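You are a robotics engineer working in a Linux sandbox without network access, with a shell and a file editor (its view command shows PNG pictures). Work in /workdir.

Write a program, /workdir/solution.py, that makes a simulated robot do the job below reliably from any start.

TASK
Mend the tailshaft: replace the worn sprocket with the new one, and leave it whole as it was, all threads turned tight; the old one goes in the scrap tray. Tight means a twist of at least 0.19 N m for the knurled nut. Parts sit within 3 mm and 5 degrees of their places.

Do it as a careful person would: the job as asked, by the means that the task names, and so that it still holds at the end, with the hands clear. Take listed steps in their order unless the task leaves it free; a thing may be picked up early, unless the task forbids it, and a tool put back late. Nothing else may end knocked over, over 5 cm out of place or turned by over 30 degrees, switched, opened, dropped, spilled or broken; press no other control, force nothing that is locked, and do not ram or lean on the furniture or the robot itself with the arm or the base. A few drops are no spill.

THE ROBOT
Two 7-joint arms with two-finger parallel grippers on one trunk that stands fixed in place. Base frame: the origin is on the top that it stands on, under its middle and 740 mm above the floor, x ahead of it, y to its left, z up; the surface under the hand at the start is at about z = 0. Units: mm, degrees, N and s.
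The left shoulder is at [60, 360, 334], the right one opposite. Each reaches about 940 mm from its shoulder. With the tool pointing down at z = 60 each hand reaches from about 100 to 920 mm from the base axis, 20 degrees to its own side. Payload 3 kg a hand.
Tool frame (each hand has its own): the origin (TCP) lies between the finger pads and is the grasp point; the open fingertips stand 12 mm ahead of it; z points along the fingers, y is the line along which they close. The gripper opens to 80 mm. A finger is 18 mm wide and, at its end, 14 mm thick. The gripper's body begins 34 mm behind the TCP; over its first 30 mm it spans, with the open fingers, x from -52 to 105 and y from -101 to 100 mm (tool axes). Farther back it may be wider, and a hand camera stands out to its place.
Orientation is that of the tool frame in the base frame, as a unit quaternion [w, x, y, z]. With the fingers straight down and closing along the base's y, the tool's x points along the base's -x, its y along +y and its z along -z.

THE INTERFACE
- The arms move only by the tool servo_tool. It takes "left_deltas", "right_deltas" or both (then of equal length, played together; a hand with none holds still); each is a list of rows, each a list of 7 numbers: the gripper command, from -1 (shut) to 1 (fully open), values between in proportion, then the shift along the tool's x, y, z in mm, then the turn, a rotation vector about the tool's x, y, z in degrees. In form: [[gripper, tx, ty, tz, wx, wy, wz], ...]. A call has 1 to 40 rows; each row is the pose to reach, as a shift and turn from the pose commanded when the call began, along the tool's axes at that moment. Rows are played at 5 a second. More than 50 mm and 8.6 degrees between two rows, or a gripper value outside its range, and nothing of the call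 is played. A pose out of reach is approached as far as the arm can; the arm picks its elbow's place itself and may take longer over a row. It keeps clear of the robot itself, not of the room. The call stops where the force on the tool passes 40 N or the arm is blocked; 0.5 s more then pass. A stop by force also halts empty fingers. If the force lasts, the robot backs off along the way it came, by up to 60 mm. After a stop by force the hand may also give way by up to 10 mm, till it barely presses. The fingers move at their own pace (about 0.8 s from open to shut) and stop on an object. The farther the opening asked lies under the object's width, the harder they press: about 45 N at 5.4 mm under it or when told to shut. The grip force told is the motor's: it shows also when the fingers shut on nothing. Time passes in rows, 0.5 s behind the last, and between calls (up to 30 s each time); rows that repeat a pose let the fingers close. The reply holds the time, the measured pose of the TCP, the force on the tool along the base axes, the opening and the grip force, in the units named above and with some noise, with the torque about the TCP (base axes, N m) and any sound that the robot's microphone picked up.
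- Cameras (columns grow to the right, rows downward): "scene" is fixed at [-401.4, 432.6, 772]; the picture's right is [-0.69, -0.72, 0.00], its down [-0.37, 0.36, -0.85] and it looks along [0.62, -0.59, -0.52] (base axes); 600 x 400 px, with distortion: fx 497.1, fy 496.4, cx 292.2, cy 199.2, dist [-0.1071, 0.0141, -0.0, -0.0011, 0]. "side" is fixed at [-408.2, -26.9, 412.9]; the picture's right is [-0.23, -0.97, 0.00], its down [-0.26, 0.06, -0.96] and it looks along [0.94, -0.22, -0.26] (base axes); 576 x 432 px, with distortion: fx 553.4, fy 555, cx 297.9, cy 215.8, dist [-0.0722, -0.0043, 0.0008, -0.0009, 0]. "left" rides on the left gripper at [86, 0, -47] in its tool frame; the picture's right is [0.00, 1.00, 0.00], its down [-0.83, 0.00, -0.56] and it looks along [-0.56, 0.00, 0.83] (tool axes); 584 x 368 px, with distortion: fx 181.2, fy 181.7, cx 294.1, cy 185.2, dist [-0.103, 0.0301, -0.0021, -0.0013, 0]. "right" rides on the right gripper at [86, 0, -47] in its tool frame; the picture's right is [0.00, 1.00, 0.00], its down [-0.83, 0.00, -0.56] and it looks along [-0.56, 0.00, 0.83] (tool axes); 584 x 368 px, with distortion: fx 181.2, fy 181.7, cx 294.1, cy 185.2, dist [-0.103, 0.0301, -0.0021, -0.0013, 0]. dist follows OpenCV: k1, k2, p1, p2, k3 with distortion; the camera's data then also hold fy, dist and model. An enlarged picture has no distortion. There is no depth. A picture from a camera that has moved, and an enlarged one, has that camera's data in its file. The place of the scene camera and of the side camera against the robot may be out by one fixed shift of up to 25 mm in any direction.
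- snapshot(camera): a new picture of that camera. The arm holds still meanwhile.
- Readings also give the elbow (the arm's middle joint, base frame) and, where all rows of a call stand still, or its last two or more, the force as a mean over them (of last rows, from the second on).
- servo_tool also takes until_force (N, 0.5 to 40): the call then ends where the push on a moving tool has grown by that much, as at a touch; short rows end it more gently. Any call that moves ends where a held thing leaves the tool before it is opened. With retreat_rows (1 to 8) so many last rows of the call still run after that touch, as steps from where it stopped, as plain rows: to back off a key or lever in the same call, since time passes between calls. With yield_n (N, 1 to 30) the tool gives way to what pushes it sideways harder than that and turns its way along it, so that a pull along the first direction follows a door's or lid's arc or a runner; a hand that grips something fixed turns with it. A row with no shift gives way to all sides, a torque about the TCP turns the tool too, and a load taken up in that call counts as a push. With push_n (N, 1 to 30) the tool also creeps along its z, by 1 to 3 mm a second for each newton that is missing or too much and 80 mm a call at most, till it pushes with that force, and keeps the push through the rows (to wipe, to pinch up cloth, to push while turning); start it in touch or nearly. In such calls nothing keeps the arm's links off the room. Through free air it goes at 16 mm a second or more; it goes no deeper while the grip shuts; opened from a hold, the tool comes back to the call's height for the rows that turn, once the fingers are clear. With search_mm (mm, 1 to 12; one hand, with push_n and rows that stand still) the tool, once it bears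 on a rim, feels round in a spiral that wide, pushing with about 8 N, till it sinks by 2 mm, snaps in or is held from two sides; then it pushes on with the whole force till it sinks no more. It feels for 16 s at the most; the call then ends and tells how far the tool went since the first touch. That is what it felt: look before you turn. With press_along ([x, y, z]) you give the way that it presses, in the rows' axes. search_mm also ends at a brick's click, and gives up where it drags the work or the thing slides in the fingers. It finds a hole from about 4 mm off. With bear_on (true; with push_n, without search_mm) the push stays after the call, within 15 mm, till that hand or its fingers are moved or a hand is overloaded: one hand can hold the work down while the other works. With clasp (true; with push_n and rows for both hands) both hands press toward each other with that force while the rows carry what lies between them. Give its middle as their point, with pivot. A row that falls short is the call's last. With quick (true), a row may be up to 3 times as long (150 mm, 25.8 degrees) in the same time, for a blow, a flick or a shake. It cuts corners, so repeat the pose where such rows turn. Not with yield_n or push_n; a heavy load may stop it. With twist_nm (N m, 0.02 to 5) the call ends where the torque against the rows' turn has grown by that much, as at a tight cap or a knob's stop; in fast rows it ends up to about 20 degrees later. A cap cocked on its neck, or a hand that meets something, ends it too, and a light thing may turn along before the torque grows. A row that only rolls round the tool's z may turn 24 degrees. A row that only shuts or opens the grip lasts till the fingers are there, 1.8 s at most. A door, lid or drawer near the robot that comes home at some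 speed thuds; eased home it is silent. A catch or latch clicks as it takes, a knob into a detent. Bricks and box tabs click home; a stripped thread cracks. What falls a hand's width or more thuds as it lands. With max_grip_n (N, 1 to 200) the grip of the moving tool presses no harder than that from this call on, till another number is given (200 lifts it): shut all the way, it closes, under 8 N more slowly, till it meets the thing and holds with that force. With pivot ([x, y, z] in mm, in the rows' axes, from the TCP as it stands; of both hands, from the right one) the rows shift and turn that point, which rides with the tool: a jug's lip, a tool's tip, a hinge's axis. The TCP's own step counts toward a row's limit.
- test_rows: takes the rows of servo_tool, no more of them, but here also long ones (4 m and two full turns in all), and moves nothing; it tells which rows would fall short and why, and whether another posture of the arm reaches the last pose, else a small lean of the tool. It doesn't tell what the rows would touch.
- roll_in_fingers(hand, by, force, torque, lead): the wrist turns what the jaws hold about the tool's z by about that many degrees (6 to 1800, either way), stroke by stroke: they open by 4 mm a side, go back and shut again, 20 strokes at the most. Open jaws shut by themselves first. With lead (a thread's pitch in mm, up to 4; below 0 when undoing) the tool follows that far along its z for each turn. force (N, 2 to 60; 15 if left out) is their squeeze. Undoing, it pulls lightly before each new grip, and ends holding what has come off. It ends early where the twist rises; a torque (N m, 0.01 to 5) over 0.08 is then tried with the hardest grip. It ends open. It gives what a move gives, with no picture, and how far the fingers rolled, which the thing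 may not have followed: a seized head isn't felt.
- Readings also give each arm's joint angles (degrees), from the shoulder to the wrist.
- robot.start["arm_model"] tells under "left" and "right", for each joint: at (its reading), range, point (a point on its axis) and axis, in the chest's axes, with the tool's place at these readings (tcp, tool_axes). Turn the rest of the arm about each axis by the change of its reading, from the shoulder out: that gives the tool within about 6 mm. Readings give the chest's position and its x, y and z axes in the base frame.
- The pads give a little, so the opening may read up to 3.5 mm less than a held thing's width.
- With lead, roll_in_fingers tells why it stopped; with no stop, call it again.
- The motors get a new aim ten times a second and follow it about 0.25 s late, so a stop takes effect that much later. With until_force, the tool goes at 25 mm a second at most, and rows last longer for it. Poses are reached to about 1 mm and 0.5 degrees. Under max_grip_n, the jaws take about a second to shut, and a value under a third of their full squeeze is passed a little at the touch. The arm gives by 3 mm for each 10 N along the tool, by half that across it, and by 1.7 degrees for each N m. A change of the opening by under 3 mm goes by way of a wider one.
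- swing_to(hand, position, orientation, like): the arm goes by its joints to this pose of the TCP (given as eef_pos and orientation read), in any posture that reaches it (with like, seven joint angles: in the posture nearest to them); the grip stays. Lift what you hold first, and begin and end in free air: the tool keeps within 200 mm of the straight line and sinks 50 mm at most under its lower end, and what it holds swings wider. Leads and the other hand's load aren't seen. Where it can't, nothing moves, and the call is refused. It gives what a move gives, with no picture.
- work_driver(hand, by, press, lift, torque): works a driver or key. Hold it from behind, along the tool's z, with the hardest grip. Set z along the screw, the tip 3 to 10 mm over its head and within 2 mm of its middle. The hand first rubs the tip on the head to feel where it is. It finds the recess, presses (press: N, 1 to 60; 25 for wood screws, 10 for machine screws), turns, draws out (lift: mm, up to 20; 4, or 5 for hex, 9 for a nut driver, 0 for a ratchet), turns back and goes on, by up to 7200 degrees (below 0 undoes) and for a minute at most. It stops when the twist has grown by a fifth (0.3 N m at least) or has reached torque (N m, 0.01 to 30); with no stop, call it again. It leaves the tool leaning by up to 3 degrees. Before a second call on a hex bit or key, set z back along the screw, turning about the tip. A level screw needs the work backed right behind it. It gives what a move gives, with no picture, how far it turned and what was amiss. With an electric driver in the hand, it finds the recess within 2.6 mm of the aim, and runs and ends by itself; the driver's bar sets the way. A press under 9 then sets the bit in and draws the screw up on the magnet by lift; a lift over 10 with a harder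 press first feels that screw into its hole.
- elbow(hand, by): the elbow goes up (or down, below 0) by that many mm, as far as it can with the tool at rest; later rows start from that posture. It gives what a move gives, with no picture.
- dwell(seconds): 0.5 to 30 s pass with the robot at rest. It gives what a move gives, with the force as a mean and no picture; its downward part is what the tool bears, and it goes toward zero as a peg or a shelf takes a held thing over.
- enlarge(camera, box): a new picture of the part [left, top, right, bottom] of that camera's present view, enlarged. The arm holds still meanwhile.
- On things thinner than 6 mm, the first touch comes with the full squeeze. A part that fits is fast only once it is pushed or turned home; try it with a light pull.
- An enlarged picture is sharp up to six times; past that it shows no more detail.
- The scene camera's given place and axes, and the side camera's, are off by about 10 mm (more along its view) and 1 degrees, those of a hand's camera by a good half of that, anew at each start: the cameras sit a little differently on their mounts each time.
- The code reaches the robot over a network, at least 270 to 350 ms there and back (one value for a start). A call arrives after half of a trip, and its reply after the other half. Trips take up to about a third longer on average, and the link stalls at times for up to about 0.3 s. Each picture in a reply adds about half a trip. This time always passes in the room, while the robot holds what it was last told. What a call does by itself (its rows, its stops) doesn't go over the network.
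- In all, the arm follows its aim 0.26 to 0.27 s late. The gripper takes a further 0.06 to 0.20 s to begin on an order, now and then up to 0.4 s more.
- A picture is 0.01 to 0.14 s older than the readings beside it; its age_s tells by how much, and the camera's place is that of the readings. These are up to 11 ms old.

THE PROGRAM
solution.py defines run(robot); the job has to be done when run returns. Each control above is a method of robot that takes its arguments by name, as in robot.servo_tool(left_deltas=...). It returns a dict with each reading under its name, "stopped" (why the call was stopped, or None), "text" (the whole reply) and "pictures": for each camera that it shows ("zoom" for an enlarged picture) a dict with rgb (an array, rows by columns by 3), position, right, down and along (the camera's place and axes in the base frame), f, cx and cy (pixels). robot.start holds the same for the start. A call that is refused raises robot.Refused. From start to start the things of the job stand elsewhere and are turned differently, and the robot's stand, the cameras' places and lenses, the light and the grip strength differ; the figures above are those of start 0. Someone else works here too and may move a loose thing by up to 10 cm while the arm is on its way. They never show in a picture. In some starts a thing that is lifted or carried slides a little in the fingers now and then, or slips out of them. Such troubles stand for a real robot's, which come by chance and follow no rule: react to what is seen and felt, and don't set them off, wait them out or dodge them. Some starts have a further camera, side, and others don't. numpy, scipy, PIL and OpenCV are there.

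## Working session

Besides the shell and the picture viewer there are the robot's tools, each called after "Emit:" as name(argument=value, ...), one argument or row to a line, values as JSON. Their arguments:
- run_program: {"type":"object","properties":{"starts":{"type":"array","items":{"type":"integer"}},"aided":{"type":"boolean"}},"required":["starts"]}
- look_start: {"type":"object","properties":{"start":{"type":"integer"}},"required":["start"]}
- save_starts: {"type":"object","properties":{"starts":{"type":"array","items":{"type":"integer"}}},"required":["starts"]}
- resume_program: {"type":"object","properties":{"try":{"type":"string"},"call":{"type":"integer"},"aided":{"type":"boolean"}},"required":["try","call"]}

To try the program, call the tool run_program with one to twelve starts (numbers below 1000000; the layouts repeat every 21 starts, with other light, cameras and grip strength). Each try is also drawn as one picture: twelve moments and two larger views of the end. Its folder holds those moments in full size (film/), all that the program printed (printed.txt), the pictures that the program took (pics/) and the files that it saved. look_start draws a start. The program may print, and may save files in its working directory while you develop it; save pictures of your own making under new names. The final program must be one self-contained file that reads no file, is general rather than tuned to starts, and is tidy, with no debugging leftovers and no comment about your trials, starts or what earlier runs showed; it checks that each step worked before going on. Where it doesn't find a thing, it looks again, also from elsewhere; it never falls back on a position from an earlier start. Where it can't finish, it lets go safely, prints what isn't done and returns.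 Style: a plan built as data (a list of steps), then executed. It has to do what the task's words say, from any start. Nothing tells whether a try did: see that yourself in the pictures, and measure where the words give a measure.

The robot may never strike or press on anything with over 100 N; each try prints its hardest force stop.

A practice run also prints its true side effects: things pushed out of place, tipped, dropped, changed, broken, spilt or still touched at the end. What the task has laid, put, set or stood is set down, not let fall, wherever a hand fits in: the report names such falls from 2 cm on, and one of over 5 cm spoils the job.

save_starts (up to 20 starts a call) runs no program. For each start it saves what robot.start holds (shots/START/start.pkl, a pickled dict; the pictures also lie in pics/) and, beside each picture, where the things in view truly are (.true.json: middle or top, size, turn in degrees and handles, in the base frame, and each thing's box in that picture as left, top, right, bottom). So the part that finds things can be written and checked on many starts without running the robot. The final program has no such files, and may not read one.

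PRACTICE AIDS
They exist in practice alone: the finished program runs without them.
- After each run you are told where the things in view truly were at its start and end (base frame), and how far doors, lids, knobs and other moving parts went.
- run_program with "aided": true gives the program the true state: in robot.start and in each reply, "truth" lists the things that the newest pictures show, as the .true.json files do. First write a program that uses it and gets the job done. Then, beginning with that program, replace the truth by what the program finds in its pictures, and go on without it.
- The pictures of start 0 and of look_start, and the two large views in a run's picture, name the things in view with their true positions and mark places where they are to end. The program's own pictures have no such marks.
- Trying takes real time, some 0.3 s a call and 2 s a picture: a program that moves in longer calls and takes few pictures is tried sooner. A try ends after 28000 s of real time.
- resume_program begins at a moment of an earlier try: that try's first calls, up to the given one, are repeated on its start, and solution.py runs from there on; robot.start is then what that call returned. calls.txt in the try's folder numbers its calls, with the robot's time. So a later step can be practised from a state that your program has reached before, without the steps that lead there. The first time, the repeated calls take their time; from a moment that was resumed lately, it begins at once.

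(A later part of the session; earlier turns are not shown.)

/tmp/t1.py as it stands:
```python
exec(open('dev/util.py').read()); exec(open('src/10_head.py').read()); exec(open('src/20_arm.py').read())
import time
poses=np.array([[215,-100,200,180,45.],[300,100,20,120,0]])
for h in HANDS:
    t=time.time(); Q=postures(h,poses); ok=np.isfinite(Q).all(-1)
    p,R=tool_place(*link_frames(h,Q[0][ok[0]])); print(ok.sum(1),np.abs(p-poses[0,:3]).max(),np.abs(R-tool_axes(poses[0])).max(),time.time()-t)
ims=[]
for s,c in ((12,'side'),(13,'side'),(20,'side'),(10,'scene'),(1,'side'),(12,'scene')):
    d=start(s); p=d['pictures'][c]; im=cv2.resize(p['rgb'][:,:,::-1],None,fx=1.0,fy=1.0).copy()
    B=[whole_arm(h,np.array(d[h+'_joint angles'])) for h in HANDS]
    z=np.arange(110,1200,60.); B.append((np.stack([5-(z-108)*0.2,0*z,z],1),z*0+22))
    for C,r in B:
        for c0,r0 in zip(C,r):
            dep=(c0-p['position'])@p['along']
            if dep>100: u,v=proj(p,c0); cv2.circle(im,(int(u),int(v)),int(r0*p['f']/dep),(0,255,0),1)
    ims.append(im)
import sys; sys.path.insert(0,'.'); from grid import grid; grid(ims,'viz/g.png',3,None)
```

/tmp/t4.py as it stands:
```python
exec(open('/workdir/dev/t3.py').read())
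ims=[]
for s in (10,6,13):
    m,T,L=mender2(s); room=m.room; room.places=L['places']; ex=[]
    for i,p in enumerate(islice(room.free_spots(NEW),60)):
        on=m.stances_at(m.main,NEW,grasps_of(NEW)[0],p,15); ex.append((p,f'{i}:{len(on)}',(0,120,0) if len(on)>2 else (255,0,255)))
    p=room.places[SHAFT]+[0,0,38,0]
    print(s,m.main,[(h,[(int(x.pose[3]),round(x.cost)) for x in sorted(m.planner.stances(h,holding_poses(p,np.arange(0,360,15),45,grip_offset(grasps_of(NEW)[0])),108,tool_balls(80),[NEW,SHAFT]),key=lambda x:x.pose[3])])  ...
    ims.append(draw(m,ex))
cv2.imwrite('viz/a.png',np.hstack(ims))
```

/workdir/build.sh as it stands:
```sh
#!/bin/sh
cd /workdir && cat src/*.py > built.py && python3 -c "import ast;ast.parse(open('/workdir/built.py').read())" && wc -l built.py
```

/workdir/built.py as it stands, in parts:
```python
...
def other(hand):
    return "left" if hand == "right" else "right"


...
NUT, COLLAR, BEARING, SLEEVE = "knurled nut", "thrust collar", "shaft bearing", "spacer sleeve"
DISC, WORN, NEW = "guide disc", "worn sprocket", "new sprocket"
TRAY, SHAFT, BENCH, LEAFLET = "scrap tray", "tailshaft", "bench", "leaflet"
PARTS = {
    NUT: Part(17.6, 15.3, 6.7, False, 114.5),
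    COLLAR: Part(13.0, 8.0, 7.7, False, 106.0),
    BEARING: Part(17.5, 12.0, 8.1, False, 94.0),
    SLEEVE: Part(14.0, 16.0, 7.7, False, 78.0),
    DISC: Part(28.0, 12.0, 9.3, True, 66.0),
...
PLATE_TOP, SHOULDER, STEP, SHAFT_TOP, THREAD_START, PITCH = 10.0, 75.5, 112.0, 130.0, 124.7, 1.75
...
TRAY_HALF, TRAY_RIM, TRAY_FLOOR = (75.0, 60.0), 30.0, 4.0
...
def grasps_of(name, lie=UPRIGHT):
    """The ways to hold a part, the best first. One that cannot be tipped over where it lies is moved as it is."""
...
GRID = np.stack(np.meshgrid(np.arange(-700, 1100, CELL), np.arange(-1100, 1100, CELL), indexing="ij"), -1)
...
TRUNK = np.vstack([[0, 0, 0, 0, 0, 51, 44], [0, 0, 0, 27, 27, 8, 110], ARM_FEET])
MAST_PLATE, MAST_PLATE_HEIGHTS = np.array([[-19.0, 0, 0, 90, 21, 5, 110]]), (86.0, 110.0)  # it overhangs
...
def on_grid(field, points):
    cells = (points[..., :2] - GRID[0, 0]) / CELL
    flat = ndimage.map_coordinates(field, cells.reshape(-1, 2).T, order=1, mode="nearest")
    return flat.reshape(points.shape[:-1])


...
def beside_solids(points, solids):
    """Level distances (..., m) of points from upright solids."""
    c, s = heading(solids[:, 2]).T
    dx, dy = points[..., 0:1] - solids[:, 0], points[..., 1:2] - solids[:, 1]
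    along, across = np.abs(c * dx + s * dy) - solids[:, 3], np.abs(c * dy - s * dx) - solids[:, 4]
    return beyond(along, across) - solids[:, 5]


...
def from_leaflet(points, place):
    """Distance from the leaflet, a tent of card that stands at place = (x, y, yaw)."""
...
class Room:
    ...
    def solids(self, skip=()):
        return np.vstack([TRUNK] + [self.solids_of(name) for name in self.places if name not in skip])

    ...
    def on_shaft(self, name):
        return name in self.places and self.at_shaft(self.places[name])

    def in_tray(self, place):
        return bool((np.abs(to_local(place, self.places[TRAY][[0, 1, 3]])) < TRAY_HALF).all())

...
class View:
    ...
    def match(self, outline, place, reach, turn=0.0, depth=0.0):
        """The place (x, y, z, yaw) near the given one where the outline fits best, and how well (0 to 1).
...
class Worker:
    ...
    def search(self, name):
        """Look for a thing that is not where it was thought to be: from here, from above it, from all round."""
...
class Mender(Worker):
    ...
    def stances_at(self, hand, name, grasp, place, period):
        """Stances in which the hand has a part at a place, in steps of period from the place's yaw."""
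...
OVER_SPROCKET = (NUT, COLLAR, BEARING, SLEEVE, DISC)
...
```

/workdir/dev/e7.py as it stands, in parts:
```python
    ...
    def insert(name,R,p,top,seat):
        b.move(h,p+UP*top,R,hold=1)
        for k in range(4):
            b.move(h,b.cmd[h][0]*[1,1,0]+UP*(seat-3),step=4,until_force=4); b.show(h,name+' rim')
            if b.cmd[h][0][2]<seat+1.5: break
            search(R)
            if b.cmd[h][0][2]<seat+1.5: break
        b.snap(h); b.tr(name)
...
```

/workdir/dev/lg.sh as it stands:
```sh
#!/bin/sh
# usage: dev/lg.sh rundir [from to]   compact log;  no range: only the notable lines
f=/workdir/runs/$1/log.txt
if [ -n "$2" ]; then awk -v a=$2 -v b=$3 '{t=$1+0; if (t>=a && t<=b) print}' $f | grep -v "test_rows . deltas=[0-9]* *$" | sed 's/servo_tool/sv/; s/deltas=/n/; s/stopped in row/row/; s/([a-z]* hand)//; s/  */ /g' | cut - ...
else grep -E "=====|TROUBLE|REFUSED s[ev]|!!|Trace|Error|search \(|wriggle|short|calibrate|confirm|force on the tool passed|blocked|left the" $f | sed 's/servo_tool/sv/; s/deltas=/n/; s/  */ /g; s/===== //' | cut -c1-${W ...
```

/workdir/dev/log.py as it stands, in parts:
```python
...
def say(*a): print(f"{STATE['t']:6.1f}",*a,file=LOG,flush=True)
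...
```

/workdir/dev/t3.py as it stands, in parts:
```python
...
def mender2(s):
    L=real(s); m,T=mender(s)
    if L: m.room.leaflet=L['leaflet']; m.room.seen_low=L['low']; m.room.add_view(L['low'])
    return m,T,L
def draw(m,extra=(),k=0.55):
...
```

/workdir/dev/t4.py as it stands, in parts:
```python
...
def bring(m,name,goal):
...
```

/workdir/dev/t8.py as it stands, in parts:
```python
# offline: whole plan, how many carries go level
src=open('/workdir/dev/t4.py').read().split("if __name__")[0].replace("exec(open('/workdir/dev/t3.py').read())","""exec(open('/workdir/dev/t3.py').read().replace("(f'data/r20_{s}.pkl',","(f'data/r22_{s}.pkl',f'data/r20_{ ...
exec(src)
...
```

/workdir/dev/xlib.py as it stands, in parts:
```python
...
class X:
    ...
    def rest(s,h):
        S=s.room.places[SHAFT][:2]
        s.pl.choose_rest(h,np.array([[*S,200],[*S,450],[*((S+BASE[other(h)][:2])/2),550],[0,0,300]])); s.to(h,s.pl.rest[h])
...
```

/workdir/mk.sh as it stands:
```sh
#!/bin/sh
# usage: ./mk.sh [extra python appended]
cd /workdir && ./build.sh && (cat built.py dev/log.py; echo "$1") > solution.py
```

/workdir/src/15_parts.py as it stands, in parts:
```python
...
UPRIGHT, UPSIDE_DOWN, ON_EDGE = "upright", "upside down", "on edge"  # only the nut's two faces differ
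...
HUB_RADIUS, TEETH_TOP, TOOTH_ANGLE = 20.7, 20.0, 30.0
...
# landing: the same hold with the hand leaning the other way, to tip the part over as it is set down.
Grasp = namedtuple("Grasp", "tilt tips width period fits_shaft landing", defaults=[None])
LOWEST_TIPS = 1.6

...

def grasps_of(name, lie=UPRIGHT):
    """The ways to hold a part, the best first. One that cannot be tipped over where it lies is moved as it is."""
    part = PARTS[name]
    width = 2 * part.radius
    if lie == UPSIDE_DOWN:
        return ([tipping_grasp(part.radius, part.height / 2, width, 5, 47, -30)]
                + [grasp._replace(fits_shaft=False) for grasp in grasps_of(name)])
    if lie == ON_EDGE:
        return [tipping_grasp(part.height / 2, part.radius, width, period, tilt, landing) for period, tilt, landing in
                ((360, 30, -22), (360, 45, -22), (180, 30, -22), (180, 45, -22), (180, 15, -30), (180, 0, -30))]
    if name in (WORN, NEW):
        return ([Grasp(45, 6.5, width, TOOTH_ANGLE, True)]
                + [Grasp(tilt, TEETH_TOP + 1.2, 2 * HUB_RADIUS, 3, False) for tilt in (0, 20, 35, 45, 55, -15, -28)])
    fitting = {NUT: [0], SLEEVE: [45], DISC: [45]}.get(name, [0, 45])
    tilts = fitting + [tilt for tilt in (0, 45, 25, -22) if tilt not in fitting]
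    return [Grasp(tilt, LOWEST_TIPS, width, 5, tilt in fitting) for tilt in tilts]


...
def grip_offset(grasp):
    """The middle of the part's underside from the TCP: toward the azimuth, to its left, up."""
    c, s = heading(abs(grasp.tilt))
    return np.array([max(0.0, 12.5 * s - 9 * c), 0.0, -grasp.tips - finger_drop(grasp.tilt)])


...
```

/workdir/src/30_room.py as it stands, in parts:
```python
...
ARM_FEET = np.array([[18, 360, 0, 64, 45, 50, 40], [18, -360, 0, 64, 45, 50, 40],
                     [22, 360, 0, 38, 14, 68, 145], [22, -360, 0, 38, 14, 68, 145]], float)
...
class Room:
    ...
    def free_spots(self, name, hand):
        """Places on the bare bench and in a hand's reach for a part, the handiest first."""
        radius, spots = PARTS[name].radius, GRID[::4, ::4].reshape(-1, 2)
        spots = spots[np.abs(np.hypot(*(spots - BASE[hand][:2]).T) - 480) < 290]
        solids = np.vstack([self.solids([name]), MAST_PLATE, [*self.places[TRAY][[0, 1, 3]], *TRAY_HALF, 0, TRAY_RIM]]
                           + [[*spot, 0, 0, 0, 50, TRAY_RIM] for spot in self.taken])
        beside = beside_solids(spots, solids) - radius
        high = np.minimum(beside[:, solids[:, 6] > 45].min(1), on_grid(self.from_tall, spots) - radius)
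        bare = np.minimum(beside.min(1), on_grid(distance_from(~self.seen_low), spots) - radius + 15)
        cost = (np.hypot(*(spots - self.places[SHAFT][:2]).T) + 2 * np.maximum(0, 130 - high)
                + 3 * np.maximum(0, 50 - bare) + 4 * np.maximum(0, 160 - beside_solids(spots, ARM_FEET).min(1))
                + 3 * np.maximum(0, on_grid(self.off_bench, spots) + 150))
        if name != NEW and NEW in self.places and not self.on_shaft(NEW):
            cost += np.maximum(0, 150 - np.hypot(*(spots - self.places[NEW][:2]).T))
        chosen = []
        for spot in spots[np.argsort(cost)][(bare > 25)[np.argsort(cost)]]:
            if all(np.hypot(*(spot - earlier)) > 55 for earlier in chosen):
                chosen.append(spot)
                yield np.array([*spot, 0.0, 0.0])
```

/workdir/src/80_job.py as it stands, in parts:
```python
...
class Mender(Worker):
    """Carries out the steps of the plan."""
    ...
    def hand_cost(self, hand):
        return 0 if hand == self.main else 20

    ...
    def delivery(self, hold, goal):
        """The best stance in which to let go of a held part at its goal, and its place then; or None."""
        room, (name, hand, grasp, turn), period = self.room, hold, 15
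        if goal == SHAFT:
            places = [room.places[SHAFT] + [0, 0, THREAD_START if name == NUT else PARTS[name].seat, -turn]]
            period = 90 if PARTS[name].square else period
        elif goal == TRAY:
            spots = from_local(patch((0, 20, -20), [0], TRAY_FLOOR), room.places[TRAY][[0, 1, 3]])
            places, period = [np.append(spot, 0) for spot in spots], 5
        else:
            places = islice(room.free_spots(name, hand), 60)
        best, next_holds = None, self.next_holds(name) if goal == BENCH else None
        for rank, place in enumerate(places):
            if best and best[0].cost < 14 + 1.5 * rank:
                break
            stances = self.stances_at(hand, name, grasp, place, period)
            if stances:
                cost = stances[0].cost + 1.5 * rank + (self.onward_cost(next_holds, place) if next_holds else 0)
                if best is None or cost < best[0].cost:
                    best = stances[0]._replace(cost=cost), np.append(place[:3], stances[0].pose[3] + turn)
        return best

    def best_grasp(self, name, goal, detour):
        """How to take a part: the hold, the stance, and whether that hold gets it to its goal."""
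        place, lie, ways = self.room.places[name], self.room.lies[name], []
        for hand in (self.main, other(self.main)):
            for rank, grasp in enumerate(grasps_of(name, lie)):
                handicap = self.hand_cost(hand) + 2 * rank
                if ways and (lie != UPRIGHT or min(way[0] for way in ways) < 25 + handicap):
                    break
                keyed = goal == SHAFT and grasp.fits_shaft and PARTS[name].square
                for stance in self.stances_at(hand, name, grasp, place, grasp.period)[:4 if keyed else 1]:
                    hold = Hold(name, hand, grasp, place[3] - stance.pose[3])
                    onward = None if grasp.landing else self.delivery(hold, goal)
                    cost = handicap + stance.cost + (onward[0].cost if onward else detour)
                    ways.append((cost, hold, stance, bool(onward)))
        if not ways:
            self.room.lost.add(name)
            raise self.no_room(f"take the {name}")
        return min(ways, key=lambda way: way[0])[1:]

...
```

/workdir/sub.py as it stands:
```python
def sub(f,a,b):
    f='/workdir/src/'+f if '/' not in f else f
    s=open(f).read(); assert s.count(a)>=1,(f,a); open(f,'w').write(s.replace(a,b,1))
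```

```bash
cd /workdir && ls runs | tr '\n' ' '; echo; cat dev/t3.py dev/t4.py; cat dev/probe.py | head -70; W=230 dev/lg.sh 027_start36 290 336
```

```text
003_start5 004_start5 005_start5 006_start5 007_start7 008_start5 009_start5 010_start5 011_start5 012_start5 013_start5 014_start0 014_start1 014_start11 014_start13 014_start14 014_start15 014_start18 014_start2 014_start3 014_start7 014_start8 014_start9 015_start5 016_start11 016_start5 016_start9 017_start5 018_start0 018_start14 018_start18 018_start2 018_start8 018_start9 019_start0 019_start11 019_start12 019_start7 020_start1 020_start10 020_start11 020_start12 020_start13 020_start15 020_start3 020_start4 020_start6 020_start7 020_start8 020_start9 021_start1 021_start12 021_start5 022_start10 022_start11 022_start13 022_start14 022_start15 022_start16 022_start17 022_start19 022_start2 022_start20 022_start6 022_start9 023_start9 024_start9 025_start14 026_start15 026_start19 026_start21 026_start22 026_start24 026_start25 026_start26 026_start28 026_start29 026_start30 026_start33 026_start39 027_start23 027_start25 027_start27 027_start31 027_start32 027_start34 027_start35 027_start36 027_start37 027_start38 027_start39 027_start40 
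# offline run of the planning part with the real survey results; draws a map
import sys,os,pickle
exec(open('/workdir/dev/t2.py').read().split("if __name__=='__main__':\n  rng")[0])
np.set_printoptions(precision=0,suppress=True,linewidth=160)
def real(s):
    for f in (f'data/r20_{s}.pkl',f'data/r18_{s}.pkl'):
        if os.path.exists(f): return pickle.load(open(f,'rb'))
def mender2(s):
    L=real(s); m,T=mender(s)
    if L: m.room.leaflet=L['leaflet']; m.room.seen_low=L['low']; m.room.add_view(L['low'])
    return m,T,L
def draw(m,extra=(),k=0.55):
    room=m.room; S=room.places[SHAFT]; n=int(1000*k)
    X,Y=np.meshgrid(S[0]+500-np.arange(n)/k,S[1]+500-np.arange(n)/k,indexing='ij'); P=np.dstack([X,Y,0*X+1])
    im=np.full((n,n,3),255,'u1'); im[on_grid(room.seen_low*1.,P)>.5]=(230,210,190); im[on_grid(room.from_tall,P)<0]=(120,120,120); im[on_grid(room.from_walls,P)<0]=(60,60,60)
    if room.leaflet is not None: im[from_leaflet(P,room.leaflet)<0]=(150,220,220)
    im[beside_solids(P,np.vstack([room.solids(),MAST_PLATE])).min(-1)<0]=(0,0,160)
    def px(p): return int((S[1]+500-p[1])*k),int((S[0]+500-p[0])*k)
    for name,p in room.places.items(): cv2.putText(im,name.split()[0][:3],px(p),0,.4,(0,0,0))
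    for p,t,c in extra: cv2.circle(im,px(p),2,c,-1); cv2.putText(im,t,px(p),0,.35,c)
    return im
# offline: the planning of the whole job, routes included
exec(open('/workdir/dev/t3.py').read())
def goto(m,st):
    h=st.hand; n=0
    for hh,q in ((other(h),m.planner.rest[other(h)]),(h,st.joints)):
        if np.abs(m.arms.joints(hh)-q).max()>1:
            r=next(m.planner.routes(hh,q,m.balls(hh)),None); n=max(n,len(r)) if r else 99
            m.arms.reply[hh+'_joint angles']=q
    return n
def bring(m,name,goal):
    out=''; detour=45
    for k in range(5):
        hold,st,direct=m.best_grasp(name,goal,detour); n=goto(m,st); del m.room.places[name]; m.hold=hold=hold._replace(grasp=hold.grasp.landing or hold.grasp)
        st2,place=m.delivery(hold,goal if direct else BENCH); n2=goto(m,st2); m.room.places[name]=place; m.hold=None; m.room.lies[name]=UPRIGHT
        out+=f"{hold.hand[0]}{'T' if hold.grasp.width>60 else hold.grasp.tilt}:{st.cost:.0f}/{st2.cost:.0f}"+(f'({n},{n2})' if max(n,n2)>2 else '')+('' if direct else '>')
        if direct: return out
        detour*=2
    return out+'FAIL'
if __name__=='__main__':
  ims=[]
  for s in map(int,sys.argv[1:]):
    t=time.time(); m,T,L=mender2(s); out=[]
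    try:
        for n in OVER_SPROCKET: out.append(bring(m,n,BENCH))
        out.append('| '+bring(m,WORN,TRAY)); ims.append(draw(m,k=.38))
        for n in (NEW,*reversed(OVER_SPROCKET)): out.append(bring(m,n,SHAFT))
    except Exception as e: out.append(repr(e))
    print(s,m.main[0],*out,f'{time.time()-t:.0f}s',flush=True)
  if os.environ.get('DRAW'): ims+=[0*ims[0]]*(-len(ims)%4); cv2.imwrite('viz/a.png',np.vstack([np.hstack(ims[i:i+4]) for i in range(0,len(ims),4)]))

# ---- probing the robot's own clearance rule
def raw_gaps(m,h,q,o):
    c=arm_centres(h,q); oc=arm_centres(other(h),o); p,R=tool_place(*link_frames(h,q)); tb=tool_balls(80); tc=tool_centres(p,R,tb)
    C=np.concatenate([c[...,8:-5,:],tc],-2); r=np.r_[ARM_RADII[8:-5],tb[:,3]]
    Co=np.concatenate([c[...,18:-5,:],tc],-2); ro=np.r_[ARM_RADII[18:-5],tb[:,3]]
    me=np.minimum.reduce([(from_solids(C,TRUNK)-r).min(-1),(from_pole(C)-r).min(-1),between_balls(C,r,oc,ARM_RADII),between_balls(Co,ro,c[...,:9,:],ARM_RADII[:9])])
    room=m.room; sol=room.solids()[len(TRUNK):]
    ext=np.minimum.reduce([(from_solids(C,sol)-r).min(-1),(C[...,2]-r).min(-1),(on_grid(room.from_walls,C)-r).min(-1),(from_leaflet(C,room.leaflet)-r).min(-1)])
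    return me,ext
def probe(m):
    rng=np.random.default_rng(int(abs(m.room.places[NEW][0])*1000)); out=[]; arms=m.arms
    for h in HANDS: m.planner.choose_rest(h,np.array([[200,0,200],[200,0,450],[100,-BASE[h][1]/2,300.]]))
    for h in HANDS:
        t0=STATE['t']; keep=m.planner.rest.pop(h)
        for n in range(900):
            if STATE['t']-t0>270: break
            kind=rng.choice(['own','own','own','mast','mast','other']); c={'own':BASE[h][:2],'mast':np.array([20,0.]),'other':BASE[other(h)][:2]}[kind]
            th=rng.uniform(0,360); z=rng.uniform(55,170); az=rng.uniform(0,360); tilt=rng.choice([0,0,20,35,45,45,55,-20])
            if kind=='own' and heading(th)[0]<-0.6: continue
            line=np.array([[*(c+r*heading(th)),z,az,tilt] for r in np.arange(310 if kind!='mast' else 250,30,-6.)])
            st=m.planner.stances(h,line[:1],0,tool_balls(80))
            if not st or st[0].cost>30: continue
            o=m.planner.other_joints(h); Q=follow(h,st[0].joints[None],line[None,:,:3],tool_axes(line)[None])[0]
            me,ext=raw_gaps(m,h,np.nan_to_num(Q),o); ok=(joint_room(Q)>2)&(me>4)&(ext>18); k=np.argmin(ok)
            if k<3 or me[k]>35: continue
            if not m.approach(st[0]): out.append(dict(kind='approach',h=h,q=st[0].joints,o=o)); continue
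            txt=arms.call('test_rows',**{h+'_deltas':arms.rows(h,line[1:min(k,41)])})['text']
            for j in range(k-1,0,-1):
                q0=arms.joints(h); n0=STATE['n']; good=arms.swing(h,Q[j],line[j])
                if STATE['n']>n0: break
            out.append(dict(kind=kind,h=h,Q=Q[:k],line=line[:k],j=j,good=good,o=arms.joints(other(h)),q=arms.joints(h),txt=txt,me=me[:k],stop=arms.reply['stopped']))
            say('PROBE',kind,h,'deepest',me[k-1].round(),'taken',me[j].round(),good,repr(txt[-260:]))
            arms.swing(h,Q[0],line[0])
            pickle.dump(out,open('probe.pkl','wb'))
        m.planner.rest[h]=keep
CUT=lambda p:p[:1]+[Step('probe',probe,(),1)]
 292.7 #123 swing_to r [401.1 -179.5 52.9 -14.8 44.8] w 79.9 F [-0.9 0.1 -0.3] q [33, 14, 3, 155, -119, 39, -14] 
 294.1 #124 dwell r seconds=0.5 [401.1 -179.5 53.1 -14.8 44.8] w 79.9 F [-0.4 0.4 -0.8] 
 294.1 #125 enlarge r pic 14 
 294.1 match thrust collar from [401.1 -179.8 0.0 0.0] -> [400.5 -177.1 0.0 0.0] q 0.72 true [400.0, -180.0, 4.0] yaw -9.0 tilt 0
 294.1 mount [1.46, -2.7, -6.53, 0.49, 0.33, -0.22] [401.12, -179.75] miss 0.10
 294.1 pick guide disc left tilt 45 w 56.0 pose [224.2 -200.1 82.4 195.4 45.0] cost 8
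 294.1 approach left [224.2 -200.1 82.4 195.4 45.0] rise 80 cost 8
 303.4 #126 swing_to r [539.4 -373.0 487.0 -46.9 56.9] w 79.9 F [-0.2 0.8 -0.2] q [25, -32, -13, 140, -69, 56, -84] cpu 6.2
 306.6 #127 swing_to r [210.5 -57.0 866.0 -76.3 -8.2] w 79.9 F [-0.9 -0.5 0.4] q [42, -25, 19, 68, -13, 103, -51] 
 308.8 #128 swing_to l [224.0 -200.4 162.5 -164.7 45.1] w 44.0 F [1.1 -0.3 -0.7] q [63, 26, -1, 112, 50, 65, 46] 
 310.5 #130 sv l n1 [223.9 -200.4 162.6 -164.7 45.0] w 72.1 F [0.3 -0.5 -0.4] 
 314.8 #131 sv l n10 until_force=5 [225.3 -199.3 82.8 -164.6 45.1] w 72.1 F [0.3 -0.2 -1.0] 
 316.8 #132 sv l n2 max_grip_n=30.0 [225.4 -200.2 83.4 -164.6 45.0] w 54.4 F [2.2 -2.3 1.4] 
 320.9 #133 sv l n8 until_force=15 [224.1 -200.1 162.3 -164.7 45.0] w 54.4 F [-0.7 -0.3 -0.6] 
 320.9 set_down ('bench',)
 320.9 approach left [222.1 -378.8 16.4 210.0 45.0] rise 40 cost 65
 326.4 #134 sv l n12 [221.4 -378.0 57.0 -149.8 45.1] w 54.4 F [-0.1 -0.1 -0.2] cpu 2.3
 327.4 #135 swing_to l [221.9 -378.8 56.7 -149.9 45.0] w 54.4 F [0.1 -0.6 -0.3] q [69, 58, 1, 74, 56, 55, 63] 
 331.2 #137 sv l n9 until_force=3 [222.3 -378.9 17.5 -149.8 45.0] w 54.4 F [-0.1 -0.1 0.1] STOP row 9 : touch 
 332.7 #138 sv l n1 [222.2 -378.9 17.4 -149.9 45.0] w 72.4 F [0.5 -0.8 -0.5] 
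 335.1 #139 sv l n4 until_force=10 [221.8 -378.7 55.6 -149.9 45.0] w 72.4 F [0.7 0.1 -0.5] 
 335.1 ===== lay the worn sprocket in the scrap tray
 335.1 pick worn sprocket left tilt 45 w 70.0 pose [224.2 -201.4 59.3 165.4 45.0] cost 5
 335.1 approach left [224.2 -201.4 59.3 165.4 45.0] rise 108 cost 5
```

```bash
cd /workdir && python3 - <<'E'
import glob,re,numpy as np
ev=0;n=0
for f in sorted(glob.glob('runs/02*/log.txt')):
    last={};out=[];slip=set();L=open(f).read().split('\n')
    if len(L)<200: continue
    n+=1
    for l in L:
        m=re.match(r'\s*([\d.]+)\s+(?:match|sightings) (.+?) (?:from|\d+ views).* true \[([-\d.]+), ([-\d.]+), ([-\d.]+)\]',l)
        if m:
            t,name,p=float(m[1]),m[2],np.array([float(m[k]) for k in (3,4,5)])
            if name in last and p[2]<20 and name not in slip and 12<np.hypot(*(p-last[name])[:2]) and last[name][2]<20:
                out.append(f"{t:.0f} {name.split()[-1]} {last[name][:2].round().astype(int).tolist()}->{p[:2].round().astype(int).tolist()} d{np.hypot(*(p-last[name])[:2]):.0f}")
            last[name]=p; slip.discard(name)
        m=re.match(r'\s*([\d.]+) pick (.+?) (left|right) tilt',l)
        if m: cur=m[2]
        m=re.search(r'the (.+?) has left the fingers',l)
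        if m: slip.add(m[1])
        m=re.match(r'\s*([\d.]+) set_down',l)
        if m: sd=True
        m=re.match(r'\s*([\d.]+)\s+#\d+ servo_tool . deltas=\d+ until_force=3 \[([-\d.]+) ([-\d.]+) ([-\d.]+)',l)
        if m and float(m[4])<45: last[cur]=np.array([float(m[2]),float(m[3]),5])
    print(f.split('/')[1],out)
E
```

```text
Traceback (most recent call last):
  File "<stdin>", line 21, in <module>
NameError: name 'cur' is not defined. Did you mean: 'chr'?
```

```bash
cd /workdir && cat > dev/moves.py <<'E'
import glob,re,sys,numpy as np
for f in sorted(glob.glob('runs/0[2-9]*/log.txt')):
    last={};out=[];slip=set();L=open(f).read().split('\n');cur=None
    if len(L)<300: continue
    for l in L:
        m=re.match(r'\s*([\d.]+)\s+(?:match|sightings) (.+?) (?:from|\d+ views).* true \[([-\d.]+), ([-\d.]+), ([-\d.]+)\]',l)
        if m:
            t,name,p=float(m[1]),m[2],np.array([float(m[k]) for k in (3,4,5)])
            if name in last and p[2]<20 and name not in slip and 25<np.hypot(*(p-last[name])[:2]) and last[name][2]<20:
                out.append(f"{t:.0f} {name.split()[-1] if 'spr' not in name else name[:4]} {last[name][:2].round().astype(int).tolist()}->{p[:2].round().astype(int).tolist()} d{np.hypot(*(p-last[name])[:2]):.0f}")
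            last[name]=p; slip.discard(name)
        m=re.match(r'\s*([\d.]+) pick (.+?) (left|right) tilt',l)
        if m: cur=m[2]
        m=re.search(r'the (.+?) has left the fingers',l)
        if m: slip.add(m[1])
        m=re.match(r'\s*([\d.]+)\s+#\d+ servo_tool . deltas=\d+ until_force=3 \[([-\d.]+) ([-\d.]+) ([-\d.]+)',l)
        if m and float(m[4])<45 and cur: last[cur]=np.array([float(m[2]),float(m[3]),5])
    print(f.split('/')[1],*out)
E
python3 dev/moves.py
```

```text
020_start1
020_start10
020_start11 329 new  [310, 338]->[373, 339] d63
020_start12
020_start13
020_start15
020_start3
020_start4 565 new  [172, -96]->[146, -45] d57
020_start6
020_start7 430 bearing [379, 21]->[365, -48] d70
020_start8
020_start9
021_start1 261 nut [381, -79]->[387, -53] d27
021_start12
021_start5 216 nut [382, -185]->[373, -20] d165 245 nut [373, -20]->[405, -201] d184
022_start10
022_start11
022_start13 446 disc [402, 258]->[491, 235] d92
022_start14
022_start16 372 new  [79, -142]->[119, -91] d65
022_start17
022_start19
022_start2
022_start20
022_start6
022_start9
026_start15
026_start19
026_start21
026_start22
026_start24
026_start25
026_start26
026_start28
026_start29
026_start30
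026_start33
026_start39
027_start23
027_start25
027_start27
027_start31 246 nut [300, -361]->[347, -421] d76
027_start32
027_start34
027_start35
027_start36 485 disc [222, -379]->[191, -328] d60
027_start37
027_start38 436 worn [420, 321]->[39, 182] d406
027_start39
027_start40 353 new  [205, 71]->[148, 149] d97
```

```bash
cd /workdir && cat > dev/t9.py <<'E'
# offline: map of places from which a part cannot be taken
exec(open('/workdir/dev/t4.py').read().split("if __name__")[0].replace("exec(open('/workdir/dev/t3.py').read())","""exec(open('/workdir/dev/t3.py').read().replace("(f'data/r20_{s}.pkl',","(f'data/r22_{s}.pkl',f'data/r20_{s}.pkl',"))"""))
def can(m,name,p):
    m.room.places[name]=p
    for h in (m.main,other(m.main)):
        for g in grasps_of(name):
            if m.stances_at(h,name,g,p,max(g.period,10)): return True
    return False
ims=[]
for s in map(int,sys.argv[2:]):
  for name in (DISC,COLLAR):
    t=time.time(); m,T,L=mender2(s); room=m.room; S=room.places[SHAFT]; ex=[]; r=PARTS[name].radius
    if name==DISC: pass
    del room.places[name]
    free=beside_solids(GRID,room.solids([name])).min(-1)
    near=np.minimum.reduce([free,from_leaflet(np.dstack([GRID,0*GRID[...,0]]),room.leaflet) if room.leaflet is not None else free])
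    for x in np.arange(-100,620,20.):
      for y in np.arange(-500,501,20.):
        p=np.array([x,y,0,0.]); d=on_grid(near,p[None,:3])[0]
        if d<r+1 or d>130 or np.hypot(*(p-S)[:2])>380 or on_grid(room.off_bench,p[None,:3])[0]>-20: continue
        p[2]=TRAY_FLOOR*room.in_tray(p)
        ex.append((p,'',(0,160,0) if can(m,name,p) else (0,0,255)))
    del room.places[name]
    ims.append(draw(m,ex,k=.6)); print(s,name,len(ex),sum(e[2][2]>0 for e in ex),f'{time.time()-t:.0f}s',flush=True)
cv2.imwrite(sys.argv[1],np.hstack(ims))
E
(python3 dev/t9.py viz/m1.png 15 & python3 dev/t9.py viz/m2.png 19; wait); python3 -c "
import cv2,numpy as np
cv2.imwrite('viz/a.png',np.vstack([cv2.imread('viz/m1.png'),cv2.imread('viz/m2.png')]))"
```

```text
19 guide disc 536 97 24s
15 guide disc 467 80 26s
19 thrust collar 660 139 28s
15 thrust collar 586 128 30s
```

View /workdir/viz/a.png

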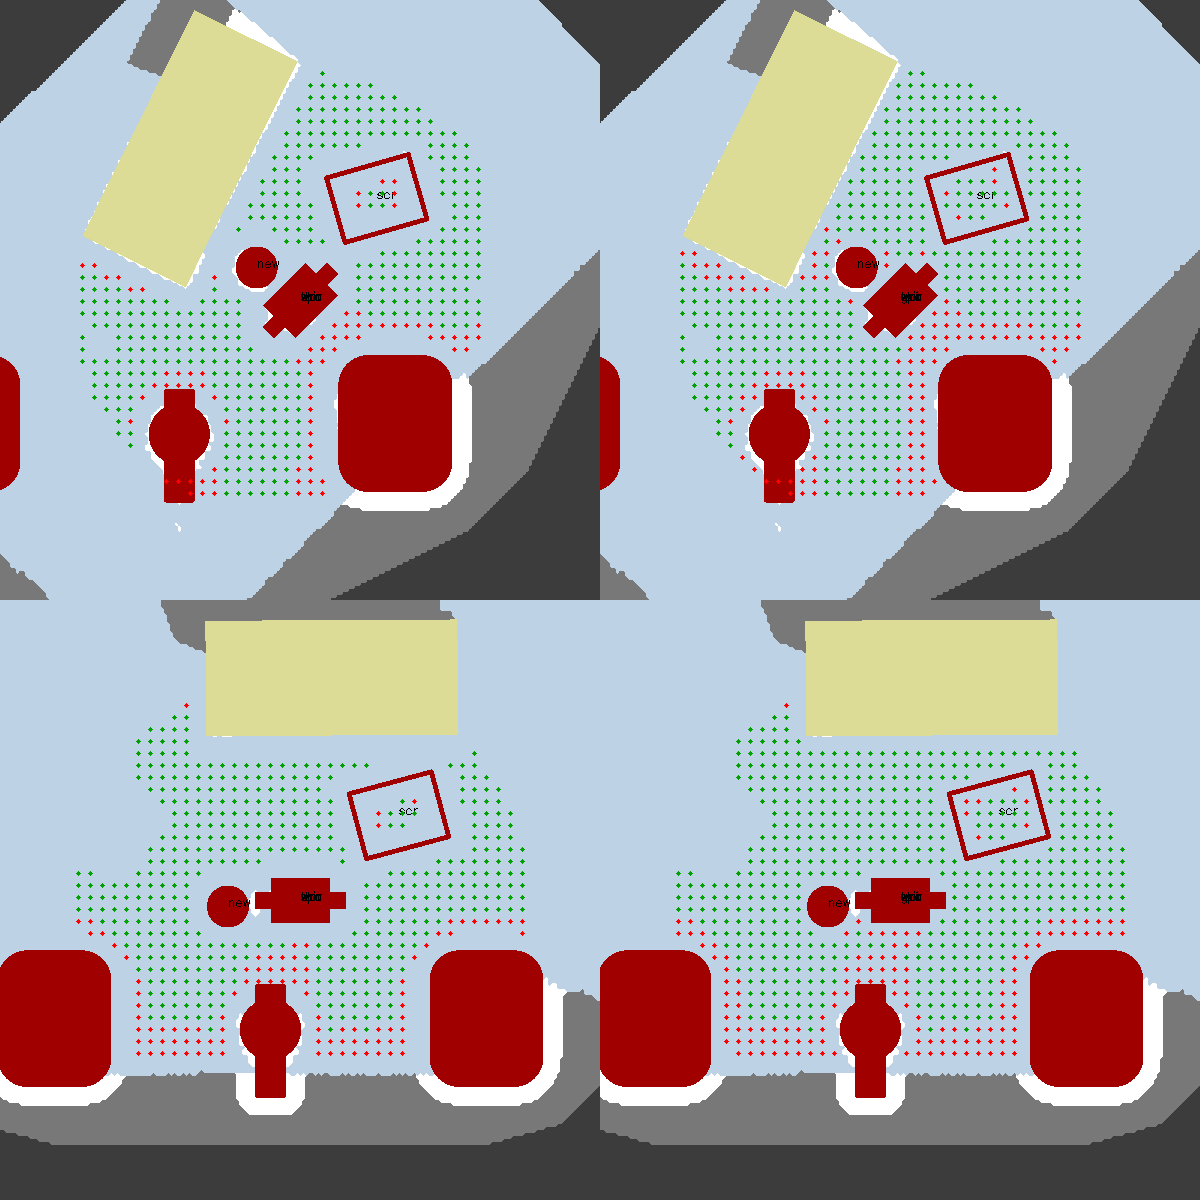

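```bash
cd /workdir && cp -r src /tmp/src_027 && cat > dev/t10.py <<'E'
# offline: where parts get parked, and how far that is from the robot's body
exec(open('/workdir/dev/t4.py').read().split("if __name__")[0].replace("exec(open('/workdir/dev/t3.py').read())","""exec(open('/workdir/dev/t3.py').read().replace("(f'data/r20_{s}.pkl',","(f'data/r22_{s}.pkl',f'data/r20_{s}.pkl',"))"""))
def goto(m,st):
    m.arms.reply[other(st.hand)+'_joint angles']=m.planner.rest[other(st.hand)]; m.arms.reply[st.hand+'_joint angles']=st.joints; return 0
for s in map(int,sys.argv[1:]):
    t=time.time(); m,T,L=mender2(s); out=[]; d=[]; far=[]; hands=''
    try:
        for n in OVER_SPROCKET:
            out.append(bring(m,n,BENCH)); p=m.room.places[n]; d.append(int(beside_solids(p,np.vstack([TRUNK,MAST_PLATE])).min())); far.append(int(np.hypot(*(p-m.room.places[SHAFT])[:2])))
        out.append(bring(m,WORN,TRAY))
        for n in (NEW,*reversed(OVER_SPROCKET)): out.append(bring(m,n,SHAFT))
    except Exception as e: out.append(repr(e))
    import re
    c=[int(x) for x in re.findall(r'[:/](\d+)',' '.join(out))]
    print(s,m.main[0],'body',d,'far',far,'regrasps',' '.join(out).count('>'),'maxcost',max(c),''.join(o[0] for o in out),out[-1] if 'Trouble' in out[-1] else '',f'{time.time()-t:.0f}s',flush=True)
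E
(python3 dev/t10.py 0 2 4 6 8 10 12 14 16 18 20 > /tmp/a0.txt & python3 dev/t10.py 1 3 5 7 9 11 13 15 17 19 > /tmp/a1.txt; wait); sort -n /tmp/a0.txt /tmp/a1.txt
```

```text
0 l body [313, 144, 244, 149, 231] far [198, 182, 224, 262, 292] regrasps 1 maxcost 51 llllllllllll  11s
1 l body [309, 306, 268, 161, 233] far [183, 175, 215, 140, 297] regrasps 1 maxcost 37 llllllllllll  8s
2 l body [250, 269, 359, 358, 161] far [219, 289, 339, 309, 456] regrasps 2 maxcost 69 llllllllllll  21s
3 l body [281, 329, 213, 171, 155] far [177, 249, 130, 362, 465] regrasps 1 maxcost 58 llllllllllll  17s
4 l body [253, 164, 168, 128, 161] far [167, 182, 124, 328, 445] regrasps 2 maxcost 56 llllllllllll  26s
5 l body [304, 250, 306, 257, 178] far [183, 176, 166, 243, 306] regrasps 1 maxcost 35 llllllllllll  7s
6 l body [277, 213, 168, 206, 326] far [158, 130, 124, 313, 384] regrasps 2 maxcost 84 lllrrllrrlll  22s
7 r body [277, 284, 174, 247, 333] far [183, 176, 181, 191, 272] regrasps 1 maxcost 64 rrrrrrrrrrrr  9s
8 l body [309, 294, 324, 217, 174] far [183, 176, 186, 181, 273] regrasps 2 maxcost 38 llllllllllll  9s
9 l body [157, 187, 357, 170, 320] far [148, 147, 327, 317, 373] regrasps 2 maxcost 42 llllllllllll  15s
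10 l body [288, 129, 168, 170, 262] far [177, 143, 175, 250, 336] regrasps 1 maxcost 52 lllrrlrrllll  18s
11 r body [164, 295, 247, 308, 174] far [182, 178, 171, 238, 282] regrasps 1 maxcost 44 rrrrrrrrrrrr  14s
12 l body [264, 270, 184, 256, 232] far [182, 177, 130, 215, 305] regrasps 1 maxcost 30 llllllllllll  8s
13 l body [142, 174, 340, 206, 301] far [139, 141, 308, 281, 356] regrasps 1 maxcost 30 llllllrlllll  14s
14 r body [303, 250, 144, 208, 383] far [181, 175, 182, 229, 277] regrasps 1 maxcost 45 rrrlrrlrrrrr  14s
15 l body [303, 364, 125, 417, 408] far [181, 257, 163, 317, 338] regrasps 2 maxcost 91 llllrllrllll  29s
16 l body [164, 306, 247, 367, 57] far [182, 177, 171, 239, 175] regrasps 2 maxcost 63 llllllllllll  17s
17 r body [129, 262, 308, 190, 184] far [143, 158, 238, 322, 225] regrasps 1 maxcost 59 rrrrrrlrrrrr  20s
18 r body [304, 250, 174, 227, 275] far [183, 176, 181, 181, 125] regrasps 2 maxcost 32 rrrrrrrrrrrr  10s
19 l body [286, 326, 304, 261, 161] far [182, 185, 172, 227, 254] regrasps 1 maxcost 27 llllllllllll  7s
20 l body [303, 257, 204, 223, 155] far [181, 127, 209, 99, 282] regrasps 1 maxcost 54 llllllllllll  14s
```

```bash
cd /workdir && python3 - <<'E'
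import sys
sys.path.insert(0,'/workdir')
from sub import sub
sub('30_room.py','''        """Places on the bare bench and in a hand's reach for a part, the handiest first."""''',
'''        """Places on the bare bench and in a hand's reach for a part, each with a cost, the handiest first.

        A part should still be within reach if it is moved a little, so places near the robot's body cost much.
        """''')
sub('30_room.py','''        cost = (np.hypot(*(spots - self.places[SHAFT][:2]).T) + 2 * np.maximum(0, 130 - high)
                + 3 * np.maximum(0, 50 - bare) + 4 * np.maximum(0, 160 - beside_solids(spots, ARM_FEET).min(1))
                + 3 * np.maximum(0, on_grid(self.off_bench, spots) + 150))
''','''        cost = (np.hypot(*(spots - self.places[SHAFT][:2]).T) + 2 * np.maximum(0, 130 - high)
                + 3 * np.maximum(0, 50 - bare) + 6 * np.maximum(0, 160 - on_grid(self.under_robot, spots))
                + 3 * np.maximum(0, on_grid(self.off_bench, spots) + 150))
''')
sub('30_room.py','''        chosen = []
        for spot in spots[np.argsort(cost)][(bare > 25)[np.argsort(cost)]]:
            if all(np.hypot(*(spot - earlier)) > 55 for earlier in chosen):
                chosen.append(spot)
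                yield np.array([*spot, 0.0, 0.0])
''','''        chosen = []
        for i in np.argsort(cost):
            if bare[i] > 25 and all(np.hypot(*(spots[i] - spots[j])) > 55 for j in chosen):
                chosen.append(i)
                yield np.array([*spots[i], 0.0, 0.0]), 0.12 * (cost[i] - cost[chosen[0]])
''')
sub('80_job.py','''            places = [room.places[SHAFT] + [0, 0, THREAD_START if name == NUT else PARTS[name].seat, -turn]]
''','''            places = [(room.places[SHAFT] + [0, 0, THREAD_START if name == NUT else PARTS[name].seat, -turn], 0)]
''')
sub('80_job.py','''            places, period = [np.append(spot, 0) for spot in spots], 5
''','''            places, period = [(np.append(spot, 0), 1.5 * rank) for rank, spot in enumerate(spots)], 5
''')
sub('80_job.py','''        for rank, place in enumerate(places):
            if best and best[0].cost < 14 + 1.5 * rank:
                break
            stances = self.stances_at(hand, name, grasp, place, period)
            if stances:
                cost = stances[0].cost + 1.5 * rank + (''','''        for place, handicap in places:
            if best and best[0].cost < 14 + handicap:
                break
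            stances = self.stances_at(hand, name, grasp, place, period)
            if stances:
                cost = stances[0].cost + handicap + (''')
E
./build.sh; head -5 dev/t1.py; (python3 dev/t10.py 0 2 4 6 8 10 12 14 16 18 20 > /tmp/a0.txt & python3 dev/t10.py 1 3 5 7 9 11 13 15 17 19 > /tmp/a1.txt; wait); sort -n /tmp/a0.txt /tmp/a1.txt
```

```text
1804 built.py
import sys,time
exec(open('/workdir/dev/util.py').read()); start_of=start
exec(open('/workdir/built.py').read())
class FakeArms:
    def __init__(s,st): s.q={h:np.array(st[h+'_joint angles'],float) for h in HANDS}
0 l body [313, 164, 224, 163, 218] far [198, 182, 253, 302, 301] regrasps 1 maxcost 51 llllrllrllll  22s
1 l body [309, 306, 268, 161, 233] far [183, 175, 215, 140, 297] regrasps 1 maxcost 36 llllllllllll  10s
2 l body [250, 315, 288, 161, 414] far [219, 307, 327, 456, 403] regrasps 2 maxcost 77 llllllllllll  25s
3 l body [281, 329, 213, 172, 170] far [177, 249, 130, 342, 488] regrasps 1 maxcost 53 llllllllllll  21s
4 l body [253, 164, 168, 141, 173] far [167, 182, 124, 347, 383] regrasps 1 maxcost 57 llllllllllll  23s
5 l body [277, 284, 309, 218, 214] far [183, 176, 166, 210, 317] regrasps 1 maxcost 29 llllllllllll  8s
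6 l body [277, 168, 218, 180, 281] far [158, 124, 123, 288, 346] regrasps 2 maxcost 96 lllrrllrllll  28s
7 r body [277, 284, 174, 247, 333] far [183, 176, 181, 191, 272] regrasps 1 maxcost 64 rrrrrrrrrrrr  9s
8 l body [309, 324, 309, 217, 237] far [183, 185, 183, 181, 280] regrasps 2 maxcost 38 llllllllllll  8s
9 l body [163, 204, 332, 170, 269] far [142, 157, 352, 317, 380] regrasps 2 maxcost 41 llllllllllll  16s
10 l body [288, 168, 165, 170, 262] far [177, 175, 162, 250, 336] regrasps 1 maxcost 88 lllrrlrrllll  26s
11 r body [164, 295, 247, 308, 174] far [182, 178, 171, 238, 282] regrasps 1 maxcost 44 rrrrrrrrrrrr  17s
12 l body [264, 270, 231, 232, 228] far [182, 177, 187, 305, 400] regrasps 1 maxcost 36 llllllllllll  10s
13 l body [163, 340, 277, 168, 269] far [142, 308, 300, 334, 380] regrasps 1 maxcost 40 llllllrlllll  24s
14 r body [303, 250, 165, 349, 188] far [181, 175, 162, 268, 185] regrasps 1 maxcost 45 rrrrrrlrrrrr  13s
15 l body [303, 364, 371, 168, 163] far [181, 257, 283, 527, 302] regrasps 2 maxcost 82 llllllllllll  25s
16 l body [164, 306, 247, 367, 229] far [182, 177, 171, 239, 98] regrasps 2 maxcost 61 llllllllllll  17s
17 r body [289, 248, 165, 173, 168] far [211, 209, 242, 322, 507] regrasps 1 maxcost 64 rrrrrrlrrrrr  25s
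18 r body [277, 284, 174, 227, 275] far [183, 176, 181, 181, 125] regrasps 2 maxcost 34 rrrrrrrrrrrr  10s
19 l body [286, 326, 304, 261, 161] far [182, 185, 172, 227, 254] regrasps 1 maxcost 27 llllllllllll  7s
20 l body [303, 168, 270, 184, 224] far [181, 175, 169, 244, 197] regrasps 1 maxcost 61 llllllllllll  14s
```

```bash
cd /workdir && python3 - <<'E'
import sys
sys.path.insert(0,'/workdir')
from sub import sub
sub('15_parts.py','''Grasp = namedtuple("Grasp", "tilt tips width period fits_shaft landing", defaults=[None])
''','''# beyond: how far the part's middle lies beyond the usual grasp point, where the hand cannot get nearer.
Grasp = namedtuple("Grasp", "tilt tips width period fits_shaft landing beyond", defaults=[None, 0.0])
''')
sub('15_parts.py','''def grasps_of(name, lie=UPRIGHT):''','''def near_side_grasps(grasps):
    """Those of the grasps that lean well, moved to the near side of the part."""
    return [grasp._replace(beyond=np.sign(grasp.tilt) * (7 + grasp.width / 6), width=0.96 * grasp.width,
                           fits_shaft=False) for grasp in grasps if grasp.tilt == 45 or grasp.tilt < -20]


def grasps_of(name, lie=UPRIGHT):''')
sub('15_parts.py','''        return ([Grasp(45, 6.5, width, TOOTH_ANGLE, True)]
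                + [Grasp(tilt, TEETH_TOP + 1.2, 2 * HUB_RADIUS, 3, False) for tilt in (0, 20, 35, 45, 55, -15, -28)])
''','''        by_hub = [Grasp(tilt, TEETH_TOP + 1.2, 2 * HUB_RADIUS, 3, False) for tilt in (0, 20, 35, 45, 55, -15, -28)]
        return [Grasp(45, 6.5, width, TOOTH_ANGLE, True)] + by_hub + near_side_grasps(by_hub)
''')
sub('15_parts.py','''    return [Grasp(tilt, LOWEST_TIPS, width, 5, tilt in fitting) for tilt in tilts]
''','''    grasps = [Grasp(tilt, LOWEST_TIPS, width, 5, tilt in fitting) for tilt in tilts]
    return grasps + near_side_grasps(grasps)
''')
sub('15_parts.py','''np.array([max(0.0, 12.5 * s - 9 * c), 0.0,''','''np.array([max(0.0, 12.5 * s - 9 * c) + grasp.beyond, 0.0,''')
sub('80_job.py','''                handicap = self.hand_cost(hand) + 2 * rank
''','''                handicap = self.hand_cost(hand) + 2 * rank + 300 * bool(grasp.beyond)
''')
E
cat >> dev/log.py <<'E'
_best_grasp=Mender.best_grasp; FORCED=set()
def _forced_grasp(self,name,goal,detour):
    global grasps_of
    sign=globals().get('FORCE_OFF')
    if not sign or name in FORCED or self.room.on_shaft(name): return _best_grasp(self,name,goal,detour)
    keep=grasps_of; sign=1 if int(abs(self.room.places[SHAFT][1]))%2 == list(PARTS).index(name)%2 else -1
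    grasps_of=lambda n,lie=UPRIGHT:[g for g in keep(n,lie) if g.beyond*sign>0]
    try: return _best_grasp(self,name,goal,detour)
    except Trouble: FORCED.add(name); raise
    finally: grasps_of=keep
Mender.best_grasp=_forced_grasp
_grip=Mender.grip
def _noted_grip(self,hold,*a,**k):
    if hold.grasp.beyond: FORCED.add(hold.name); say('OFFCENTRE',hold.name,hold.grasp)
    return _grip(self,hold,*a,**k)
Mender.grip=_noted_grip
E
./mk.sh "JPG=1;FORCE_OFF=1"; (python3 dev/t9.py viz/m1.png 15 & python3 dev/t9.py viz/m2.png 19; wait)
```

```text
1812 built.py
19 guide disc 536 60 26s
15 guide disc 467 42 28s
19 thrust collar 660 103 31s
15 thrust collar 586 88 32s
```

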